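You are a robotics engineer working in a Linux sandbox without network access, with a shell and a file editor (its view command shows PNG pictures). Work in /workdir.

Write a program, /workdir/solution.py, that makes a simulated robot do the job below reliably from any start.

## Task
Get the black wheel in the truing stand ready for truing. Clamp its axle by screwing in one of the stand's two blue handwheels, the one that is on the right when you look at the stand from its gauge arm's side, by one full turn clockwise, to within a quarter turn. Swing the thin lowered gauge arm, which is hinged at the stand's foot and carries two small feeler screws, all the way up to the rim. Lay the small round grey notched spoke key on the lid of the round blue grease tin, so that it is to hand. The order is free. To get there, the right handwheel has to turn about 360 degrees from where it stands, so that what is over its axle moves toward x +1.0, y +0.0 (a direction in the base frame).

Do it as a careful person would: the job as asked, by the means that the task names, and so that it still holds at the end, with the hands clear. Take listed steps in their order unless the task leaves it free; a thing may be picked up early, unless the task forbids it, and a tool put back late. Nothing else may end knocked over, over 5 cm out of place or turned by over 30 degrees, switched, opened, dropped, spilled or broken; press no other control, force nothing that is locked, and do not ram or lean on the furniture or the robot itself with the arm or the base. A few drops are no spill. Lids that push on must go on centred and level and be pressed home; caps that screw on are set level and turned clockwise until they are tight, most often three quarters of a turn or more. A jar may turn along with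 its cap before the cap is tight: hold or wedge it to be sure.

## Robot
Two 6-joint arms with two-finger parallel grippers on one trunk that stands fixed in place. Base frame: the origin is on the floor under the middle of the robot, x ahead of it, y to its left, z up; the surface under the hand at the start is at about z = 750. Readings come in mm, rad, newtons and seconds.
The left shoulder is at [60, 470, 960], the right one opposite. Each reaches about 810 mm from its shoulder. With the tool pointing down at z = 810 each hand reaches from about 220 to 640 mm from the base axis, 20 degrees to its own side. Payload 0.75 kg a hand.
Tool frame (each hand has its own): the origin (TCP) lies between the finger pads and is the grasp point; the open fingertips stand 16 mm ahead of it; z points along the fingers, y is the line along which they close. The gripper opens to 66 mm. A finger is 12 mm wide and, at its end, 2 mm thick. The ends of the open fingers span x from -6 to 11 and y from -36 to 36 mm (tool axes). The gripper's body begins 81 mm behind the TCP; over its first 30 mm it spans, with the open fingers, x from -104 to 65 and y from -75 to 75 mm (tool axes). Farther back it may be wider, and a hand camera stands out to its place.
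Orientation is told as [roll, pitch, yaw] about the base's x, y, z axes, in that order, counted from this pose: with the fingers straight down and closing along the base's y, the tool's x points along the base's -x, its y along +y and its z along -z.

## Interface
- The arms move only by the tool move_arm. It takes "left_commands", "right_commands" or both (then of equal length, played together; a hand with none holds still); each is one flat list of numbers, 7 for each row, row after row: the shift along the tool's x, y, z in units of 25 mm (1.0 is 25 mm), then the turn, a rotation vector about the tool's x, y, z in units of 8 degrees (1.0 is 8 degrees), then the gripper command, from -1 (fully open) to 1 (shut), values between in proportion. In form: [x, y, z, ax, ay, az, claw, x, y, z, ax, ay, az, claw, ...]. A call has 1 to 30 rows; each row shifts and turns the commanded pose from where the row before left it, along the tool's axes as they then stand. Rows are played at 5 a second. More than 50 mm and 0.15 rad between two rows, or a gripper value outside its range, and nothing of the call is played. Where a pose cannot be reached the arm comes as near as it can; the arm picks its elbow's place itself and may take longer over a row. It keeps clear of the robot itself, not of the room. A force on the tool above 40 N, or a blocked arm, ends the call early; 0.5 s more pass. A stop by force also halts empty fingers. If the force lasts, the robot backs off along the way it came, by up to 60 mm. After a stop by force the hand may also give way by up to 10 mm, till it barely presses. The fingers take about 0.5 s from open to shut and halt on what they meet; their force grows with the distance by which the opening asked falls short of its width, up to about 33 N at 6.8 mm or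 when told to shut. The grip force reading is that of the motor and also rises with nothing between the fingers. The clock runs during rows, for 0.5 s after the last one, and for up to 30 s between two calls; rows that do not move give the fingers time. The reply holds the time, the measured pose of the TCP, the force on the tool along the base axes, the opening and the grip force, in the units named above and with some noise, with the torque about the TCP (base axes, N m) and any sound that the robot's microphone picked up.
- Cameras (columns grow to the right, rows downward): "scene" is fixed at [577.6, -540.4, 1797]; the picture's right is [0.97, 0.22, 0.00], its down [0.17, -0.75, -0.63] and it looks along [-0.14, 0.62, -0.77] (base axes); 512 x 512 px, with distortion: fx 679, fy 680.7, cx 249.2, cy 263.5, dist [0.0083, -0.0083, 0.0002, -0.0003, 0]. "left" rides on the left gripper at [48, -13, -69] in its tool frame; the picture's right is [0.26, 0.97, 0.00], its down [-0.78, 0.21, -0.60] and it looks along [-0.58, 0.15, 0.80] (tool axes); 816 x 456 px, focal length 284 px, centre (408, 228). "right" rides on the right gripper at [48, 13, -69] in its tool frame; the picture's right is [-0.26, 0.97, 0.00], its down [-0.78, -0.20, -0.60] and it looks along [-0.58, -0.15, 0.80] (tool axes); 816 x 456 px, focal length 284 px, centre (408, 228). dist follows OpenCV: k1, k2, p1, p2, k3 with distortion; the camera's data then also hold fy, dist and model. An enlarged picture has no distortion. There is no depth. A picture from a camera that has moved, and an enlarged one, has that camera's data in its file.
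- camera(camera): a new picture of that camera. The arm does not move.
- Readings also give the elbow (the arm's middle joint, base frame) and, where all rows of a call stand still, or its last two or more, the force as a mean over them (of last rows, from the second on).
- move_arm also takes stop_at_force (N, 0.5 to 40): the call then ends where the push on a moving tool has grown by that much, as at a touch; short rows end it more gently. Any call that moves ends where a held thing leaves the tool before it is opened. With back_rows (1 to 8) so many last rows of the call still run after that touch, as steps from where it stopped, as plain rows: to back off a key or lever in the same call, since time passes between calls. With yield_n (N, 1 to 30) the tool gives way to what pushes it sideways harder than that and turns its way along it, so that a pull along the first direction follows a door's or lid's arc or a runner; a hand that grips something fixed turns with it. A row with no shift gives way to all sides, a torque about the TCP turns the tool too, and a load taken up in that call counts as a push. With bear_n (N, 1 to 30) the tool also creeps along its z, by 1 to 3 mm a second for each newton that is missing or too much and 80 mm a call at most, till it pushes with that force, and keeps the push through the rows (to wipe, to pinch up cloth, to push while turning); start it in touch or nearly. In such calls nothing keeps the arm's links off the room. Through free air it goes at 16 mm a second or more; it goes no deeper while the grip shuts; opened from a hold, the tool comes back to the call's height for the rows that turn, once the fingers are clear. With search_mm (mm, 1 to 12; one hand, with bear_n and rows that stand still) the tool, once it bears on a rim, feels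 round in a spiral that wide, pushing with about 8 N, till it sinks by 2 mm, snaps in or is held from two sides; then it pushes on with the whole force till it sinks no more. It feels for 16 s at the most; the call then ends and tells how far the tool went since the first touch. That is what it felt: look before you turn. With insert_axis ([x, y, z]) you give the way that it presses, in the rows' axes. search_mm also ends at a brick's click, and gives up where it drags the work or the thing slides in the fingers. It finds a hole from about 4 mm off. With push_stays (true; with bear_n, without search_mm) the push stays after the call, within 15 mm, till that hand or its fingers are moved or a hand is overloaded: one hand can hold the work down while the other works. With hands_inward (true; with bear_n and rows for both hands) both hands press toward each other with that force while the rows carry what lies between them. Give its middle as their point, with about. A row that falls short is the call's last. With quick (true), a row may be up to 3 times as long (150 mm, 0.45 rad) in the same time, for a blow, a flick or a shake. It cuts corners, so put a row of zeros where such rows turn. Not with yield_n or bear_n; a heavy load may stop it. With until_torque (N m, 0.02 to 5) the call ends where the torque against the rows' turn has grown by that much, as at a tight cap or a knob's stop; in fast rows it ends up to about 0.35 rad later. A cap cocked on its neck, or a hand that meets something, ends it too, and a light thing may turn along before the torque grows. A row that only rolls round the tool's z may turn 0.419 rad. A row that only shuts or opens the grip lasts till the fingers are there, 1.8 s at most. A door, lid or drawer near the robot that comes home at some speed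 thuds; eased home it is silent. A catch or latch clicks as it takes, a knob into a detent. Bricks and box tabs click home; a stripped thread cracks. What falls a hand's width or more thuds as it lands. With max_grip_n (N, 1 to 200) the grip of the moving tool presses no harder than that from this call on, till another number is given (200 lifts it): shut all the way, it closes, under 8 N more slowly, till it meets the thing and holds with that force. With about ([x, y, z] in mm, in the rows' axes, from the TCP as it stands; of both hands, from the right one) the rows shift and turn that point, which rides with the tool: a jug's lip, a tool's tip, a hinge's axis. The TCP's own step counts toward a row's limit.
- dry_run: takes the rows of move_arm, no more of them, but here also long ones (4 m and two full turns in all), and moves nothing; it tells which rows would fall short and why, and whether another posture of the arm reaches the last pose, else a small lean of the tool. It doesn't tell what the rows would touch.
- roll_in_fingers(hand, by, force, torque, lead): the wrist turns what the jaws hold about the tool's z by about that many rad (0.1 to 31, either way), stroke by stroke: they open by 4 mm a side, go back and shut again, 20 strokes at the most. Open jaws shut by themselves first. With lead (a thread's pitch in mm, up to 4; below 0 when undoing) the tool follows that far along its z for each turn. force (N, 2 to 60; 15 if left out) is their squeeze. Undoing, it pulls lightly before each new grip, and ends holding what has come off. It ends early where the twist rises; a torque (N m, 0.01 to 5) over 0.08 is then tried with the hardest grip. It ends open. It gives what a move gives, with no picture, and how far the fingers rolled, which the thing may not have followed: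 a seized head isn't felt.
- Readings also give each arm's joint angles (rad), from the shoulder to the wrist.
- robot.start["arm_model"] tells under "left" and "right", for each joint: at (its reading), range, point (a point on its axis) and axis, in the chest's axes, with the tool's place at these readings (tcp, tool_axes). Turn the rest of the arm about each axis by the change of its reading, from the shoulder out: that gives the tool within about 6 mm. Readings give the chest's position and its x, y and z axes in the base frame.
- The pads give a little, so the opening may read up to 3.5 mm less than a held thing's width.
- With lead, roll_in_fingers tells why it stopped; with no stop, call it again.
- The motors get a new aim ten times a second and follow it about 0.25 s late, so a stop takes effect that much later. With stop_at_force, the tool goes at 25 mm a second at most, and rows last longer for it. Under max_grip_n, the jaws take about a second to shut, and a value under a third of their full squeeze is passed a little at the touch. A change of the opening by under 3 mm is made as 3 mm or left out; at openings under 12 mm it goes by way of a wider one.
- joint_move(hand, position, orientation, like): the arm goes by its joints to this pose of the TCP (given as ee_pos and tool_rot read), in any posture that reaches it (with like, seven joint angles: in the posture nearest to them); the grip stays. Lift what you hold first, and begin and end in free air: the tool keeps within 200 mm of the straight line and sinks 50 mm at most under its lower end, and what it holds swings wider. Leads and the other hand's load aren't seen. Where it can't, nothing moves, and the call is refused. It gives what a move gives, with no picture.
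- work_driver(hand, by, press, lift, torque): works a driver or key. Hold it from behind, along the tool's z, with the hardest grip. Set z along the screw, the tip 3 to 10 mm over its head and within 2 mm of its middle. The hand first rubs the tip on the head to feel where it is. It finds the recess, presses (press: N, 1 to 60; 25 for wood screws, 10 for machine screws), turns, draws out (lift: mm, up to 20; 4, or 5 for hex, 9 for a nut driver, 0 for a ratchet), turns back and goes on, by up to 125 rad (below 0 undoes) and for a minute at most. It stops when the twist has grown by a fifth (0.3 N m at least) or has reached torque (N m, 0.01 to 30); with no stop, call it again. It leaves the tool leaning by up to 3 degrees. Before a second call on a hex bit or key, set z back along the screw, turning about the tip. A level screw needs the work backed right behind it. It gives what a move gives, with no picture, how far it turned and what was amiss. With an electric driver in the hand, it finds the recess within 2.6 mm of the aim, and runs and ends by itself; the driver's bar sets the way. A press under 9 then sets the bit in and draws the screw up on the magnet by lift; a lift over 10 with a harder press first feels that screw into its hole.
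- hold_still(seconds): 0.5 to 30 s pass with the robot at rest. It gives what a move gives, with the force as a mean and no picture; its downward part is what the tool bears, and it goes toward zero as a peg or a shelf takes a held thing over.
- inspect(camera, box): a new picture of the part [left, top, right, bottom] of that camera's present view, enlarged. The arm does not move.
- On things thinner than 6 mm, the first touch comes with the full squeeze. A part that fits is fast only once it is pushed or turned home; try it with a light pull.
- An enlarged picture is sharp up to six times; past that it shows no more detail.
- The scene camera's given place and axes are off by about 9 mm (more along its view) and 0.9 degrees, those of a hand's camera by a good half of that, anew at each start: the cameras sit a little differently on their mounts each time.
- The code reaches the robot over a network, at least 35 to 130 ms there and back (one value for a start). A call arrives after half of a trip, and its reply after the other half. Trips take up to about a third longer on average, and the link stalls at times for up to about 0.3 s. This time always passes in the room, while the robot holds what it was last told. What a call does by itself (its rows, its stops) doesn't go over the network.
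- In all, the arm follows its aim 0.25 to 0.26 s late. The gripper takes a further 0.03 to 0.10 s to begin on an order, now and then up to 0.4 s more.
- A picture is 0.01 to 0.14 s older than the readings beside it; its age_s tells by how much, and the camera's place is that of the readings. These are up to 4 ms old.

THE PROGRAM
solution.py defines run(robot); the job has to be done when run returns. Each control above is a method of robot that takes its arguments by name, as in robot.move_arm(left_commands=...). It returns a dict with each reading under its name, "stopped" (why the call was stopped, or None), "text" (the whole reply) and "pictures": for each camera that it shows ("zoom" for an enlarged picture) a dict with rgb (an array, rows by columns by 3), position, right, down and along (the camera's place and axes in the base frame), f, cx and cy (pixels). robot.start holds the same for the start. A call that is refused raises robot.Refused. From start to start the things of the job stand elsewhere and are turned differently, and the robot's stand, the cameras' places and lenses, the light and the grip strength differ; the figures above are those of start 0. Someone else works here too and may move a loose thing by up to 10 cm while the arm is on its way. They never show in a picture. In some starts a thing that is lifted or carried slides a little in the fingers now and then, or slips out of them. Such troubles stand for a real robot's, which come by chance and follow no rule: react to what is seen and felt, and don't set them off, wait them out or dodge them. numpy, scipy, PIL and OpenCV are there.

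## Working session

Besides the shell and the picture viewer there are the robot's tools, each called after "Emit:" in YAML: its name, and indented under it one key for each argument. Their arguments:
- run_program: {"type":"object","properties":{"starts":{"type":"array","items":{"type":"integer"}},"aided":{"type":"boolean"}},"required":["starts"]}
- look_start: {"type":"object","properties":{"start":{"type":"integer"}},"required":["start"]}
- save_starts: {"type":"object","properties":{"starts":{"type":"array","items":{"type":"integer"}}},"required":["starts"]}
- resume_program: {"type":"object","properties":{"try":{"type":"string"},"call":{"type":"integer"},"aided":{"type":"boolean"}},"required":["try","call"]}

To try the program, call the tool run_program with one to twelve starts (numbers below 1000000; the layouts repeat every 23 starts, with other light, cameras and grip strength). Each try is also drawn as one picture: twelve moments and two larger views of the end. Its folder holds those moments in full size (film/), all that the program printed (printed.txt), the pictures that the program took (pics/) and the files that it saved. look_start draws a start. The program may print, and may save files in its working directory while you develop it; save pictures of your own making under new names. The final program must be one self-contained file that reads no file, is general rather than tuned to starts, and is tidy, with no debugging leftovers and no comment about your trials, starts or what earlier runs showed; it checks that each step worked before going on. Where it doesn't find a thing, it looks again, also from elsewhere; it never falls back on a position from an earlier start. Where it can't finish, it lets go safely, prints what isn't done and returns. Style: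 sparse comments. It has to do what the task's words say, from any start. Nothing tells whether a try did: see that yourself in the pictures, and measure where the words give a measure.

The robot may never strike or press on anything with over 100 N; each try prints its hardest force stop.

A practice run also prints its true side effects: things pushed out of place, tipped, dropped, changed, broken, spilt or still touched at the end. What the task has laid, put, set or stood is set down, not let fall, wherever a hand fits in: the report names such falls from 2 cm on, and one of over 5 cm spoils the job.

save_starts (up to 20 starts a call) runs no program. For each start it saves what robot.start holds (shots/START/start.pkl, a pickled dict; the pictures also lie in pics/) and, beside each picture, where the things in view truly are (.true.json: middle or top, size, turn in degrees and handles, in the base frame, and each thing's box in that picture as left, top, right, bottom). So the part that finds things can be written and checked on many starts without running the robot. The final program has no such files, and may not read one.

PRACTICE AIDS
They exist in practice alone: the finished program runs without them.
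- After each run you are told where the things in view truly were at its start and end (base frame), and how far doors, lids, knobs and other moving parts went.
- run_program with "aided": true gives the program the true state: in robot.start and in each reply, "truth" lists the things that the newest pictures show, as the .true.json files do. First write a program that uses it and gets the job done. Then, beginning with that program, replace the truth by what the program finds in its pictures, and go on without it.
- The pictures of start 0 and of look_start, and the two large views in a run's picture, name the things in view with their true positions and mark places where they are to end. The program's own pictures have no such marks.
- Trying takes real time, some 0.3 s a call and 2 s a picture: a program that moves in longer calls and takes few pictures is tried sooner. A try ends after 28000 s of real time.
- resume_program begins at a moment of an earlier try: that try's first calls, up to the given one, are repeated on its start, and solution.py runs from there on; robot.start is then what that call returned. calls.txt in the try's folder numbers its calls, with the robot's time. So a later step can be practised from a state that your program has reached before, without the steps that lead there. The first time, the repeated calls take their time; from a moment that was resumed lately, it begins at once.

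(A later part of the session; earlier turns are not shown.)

Emit:
resume_program:
  try: "034_start206"
  call: 154

```text
start 206: the program ran to its end; ended at 314 s after 0 calls; force stops 0; side effects: spoke key is still touched; picture: runs/042_start206/film.png
truly, at the start (base frame, mm): right handwheel middle [706.0, -183.0, 1092.0], turned to -360.0 degrees (shut 2160.0, open -3240.0); gauge arm middle [562.0, -24.0, 856.0], turned to 30.2 degrees (shut 0.0, open 32.0); round spoke key middle [313.0, 50.0, 753.0], turned 146.0 degrees; blue grease tin middle [469.0, 304.0, 786.0], turned 77.0 degrees
truly, at the end (base frame, mm): right handwheel middle [705.0, -182.0, 1092.0], turned to 0.1 degrees (shut 2160.0, open -3240.0); gauge arm middle [588.0, -28.0, 919.0], turned to -1.1 degrees (shut 0.0, open 32.0); round spoke key middle [471.0, 302.0, 895.0], turned 178.0 degrees; blue grease tin middle [469.0, 304.0, 786.0], turned 77.0 degrees; narrow clear bag middle [594.0, 96.0, 772.0]; purple hanger packet middle [747.0, 301.0, 758.0], turned -174.0 degrees; left feeler screw middle [518.0, 7.0, 1030.0], turned to 0.0 degrees (shut 2160.0, open -1440.0); left handwheel middle [706.0, 109.0, 1106.0], turned to -0.0 degrees (shut 540.0, open -5400.0); truing stand middle [720.0, -18.0, 937.0], turned -90.0 degrees; left axle cup middle [706.0, 35.0, 1102.0], slid to 0.0 (shut 3.0, open -30.0); right feeler screw middle [518.0, -87.0, 1025.0], turned to -0.0 degrees (shut 2160.0, open -1440.0)
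truly, parts that move: right handwheel turns from 2160 (shut) to -3240 (open) degrees: -360 at the start, -360 to 0.1 on the way, 0.1 at the end; gauge arm turns from 0 (shut) to 32 (open) degrees: 30.2 at the start, -1.1 to 30.2 on the way, -1.1 at the end; left feeler screw turns from 2160 (shut) to -1440 (open) degrees: 0 at the start, 0 to 0 on the way, 0 at the end; right feeler screw turns from 2160 (shut) to -1440 (open) degrees: -0 at the start, -0 to -0 on the way, -0 at the end; left handwheel turns from 540 (shut) to -5400 (open) degrees: -0 at the start, -0 to -0 on the way, -0 at the end; left axle cup slides from 3 (shut) to -30 (open) mm: 0 at the start, 0 to 0 on the way, 0 at the end
None [471.9, 300.9, 912.2] 33.5 []
```

```bash
cd /workdir; cp final_v1.py solution.py; md5sum solution.py runs/040_start222/solution.py; wc -l solution.py
```

```text
8e4b9f21e6b76890062c0ff2a805a660  solution.py
8e4b9f21e6b76890062c0ff2a805a660  runs/040_start222/solution.py
1563 solution.py
```

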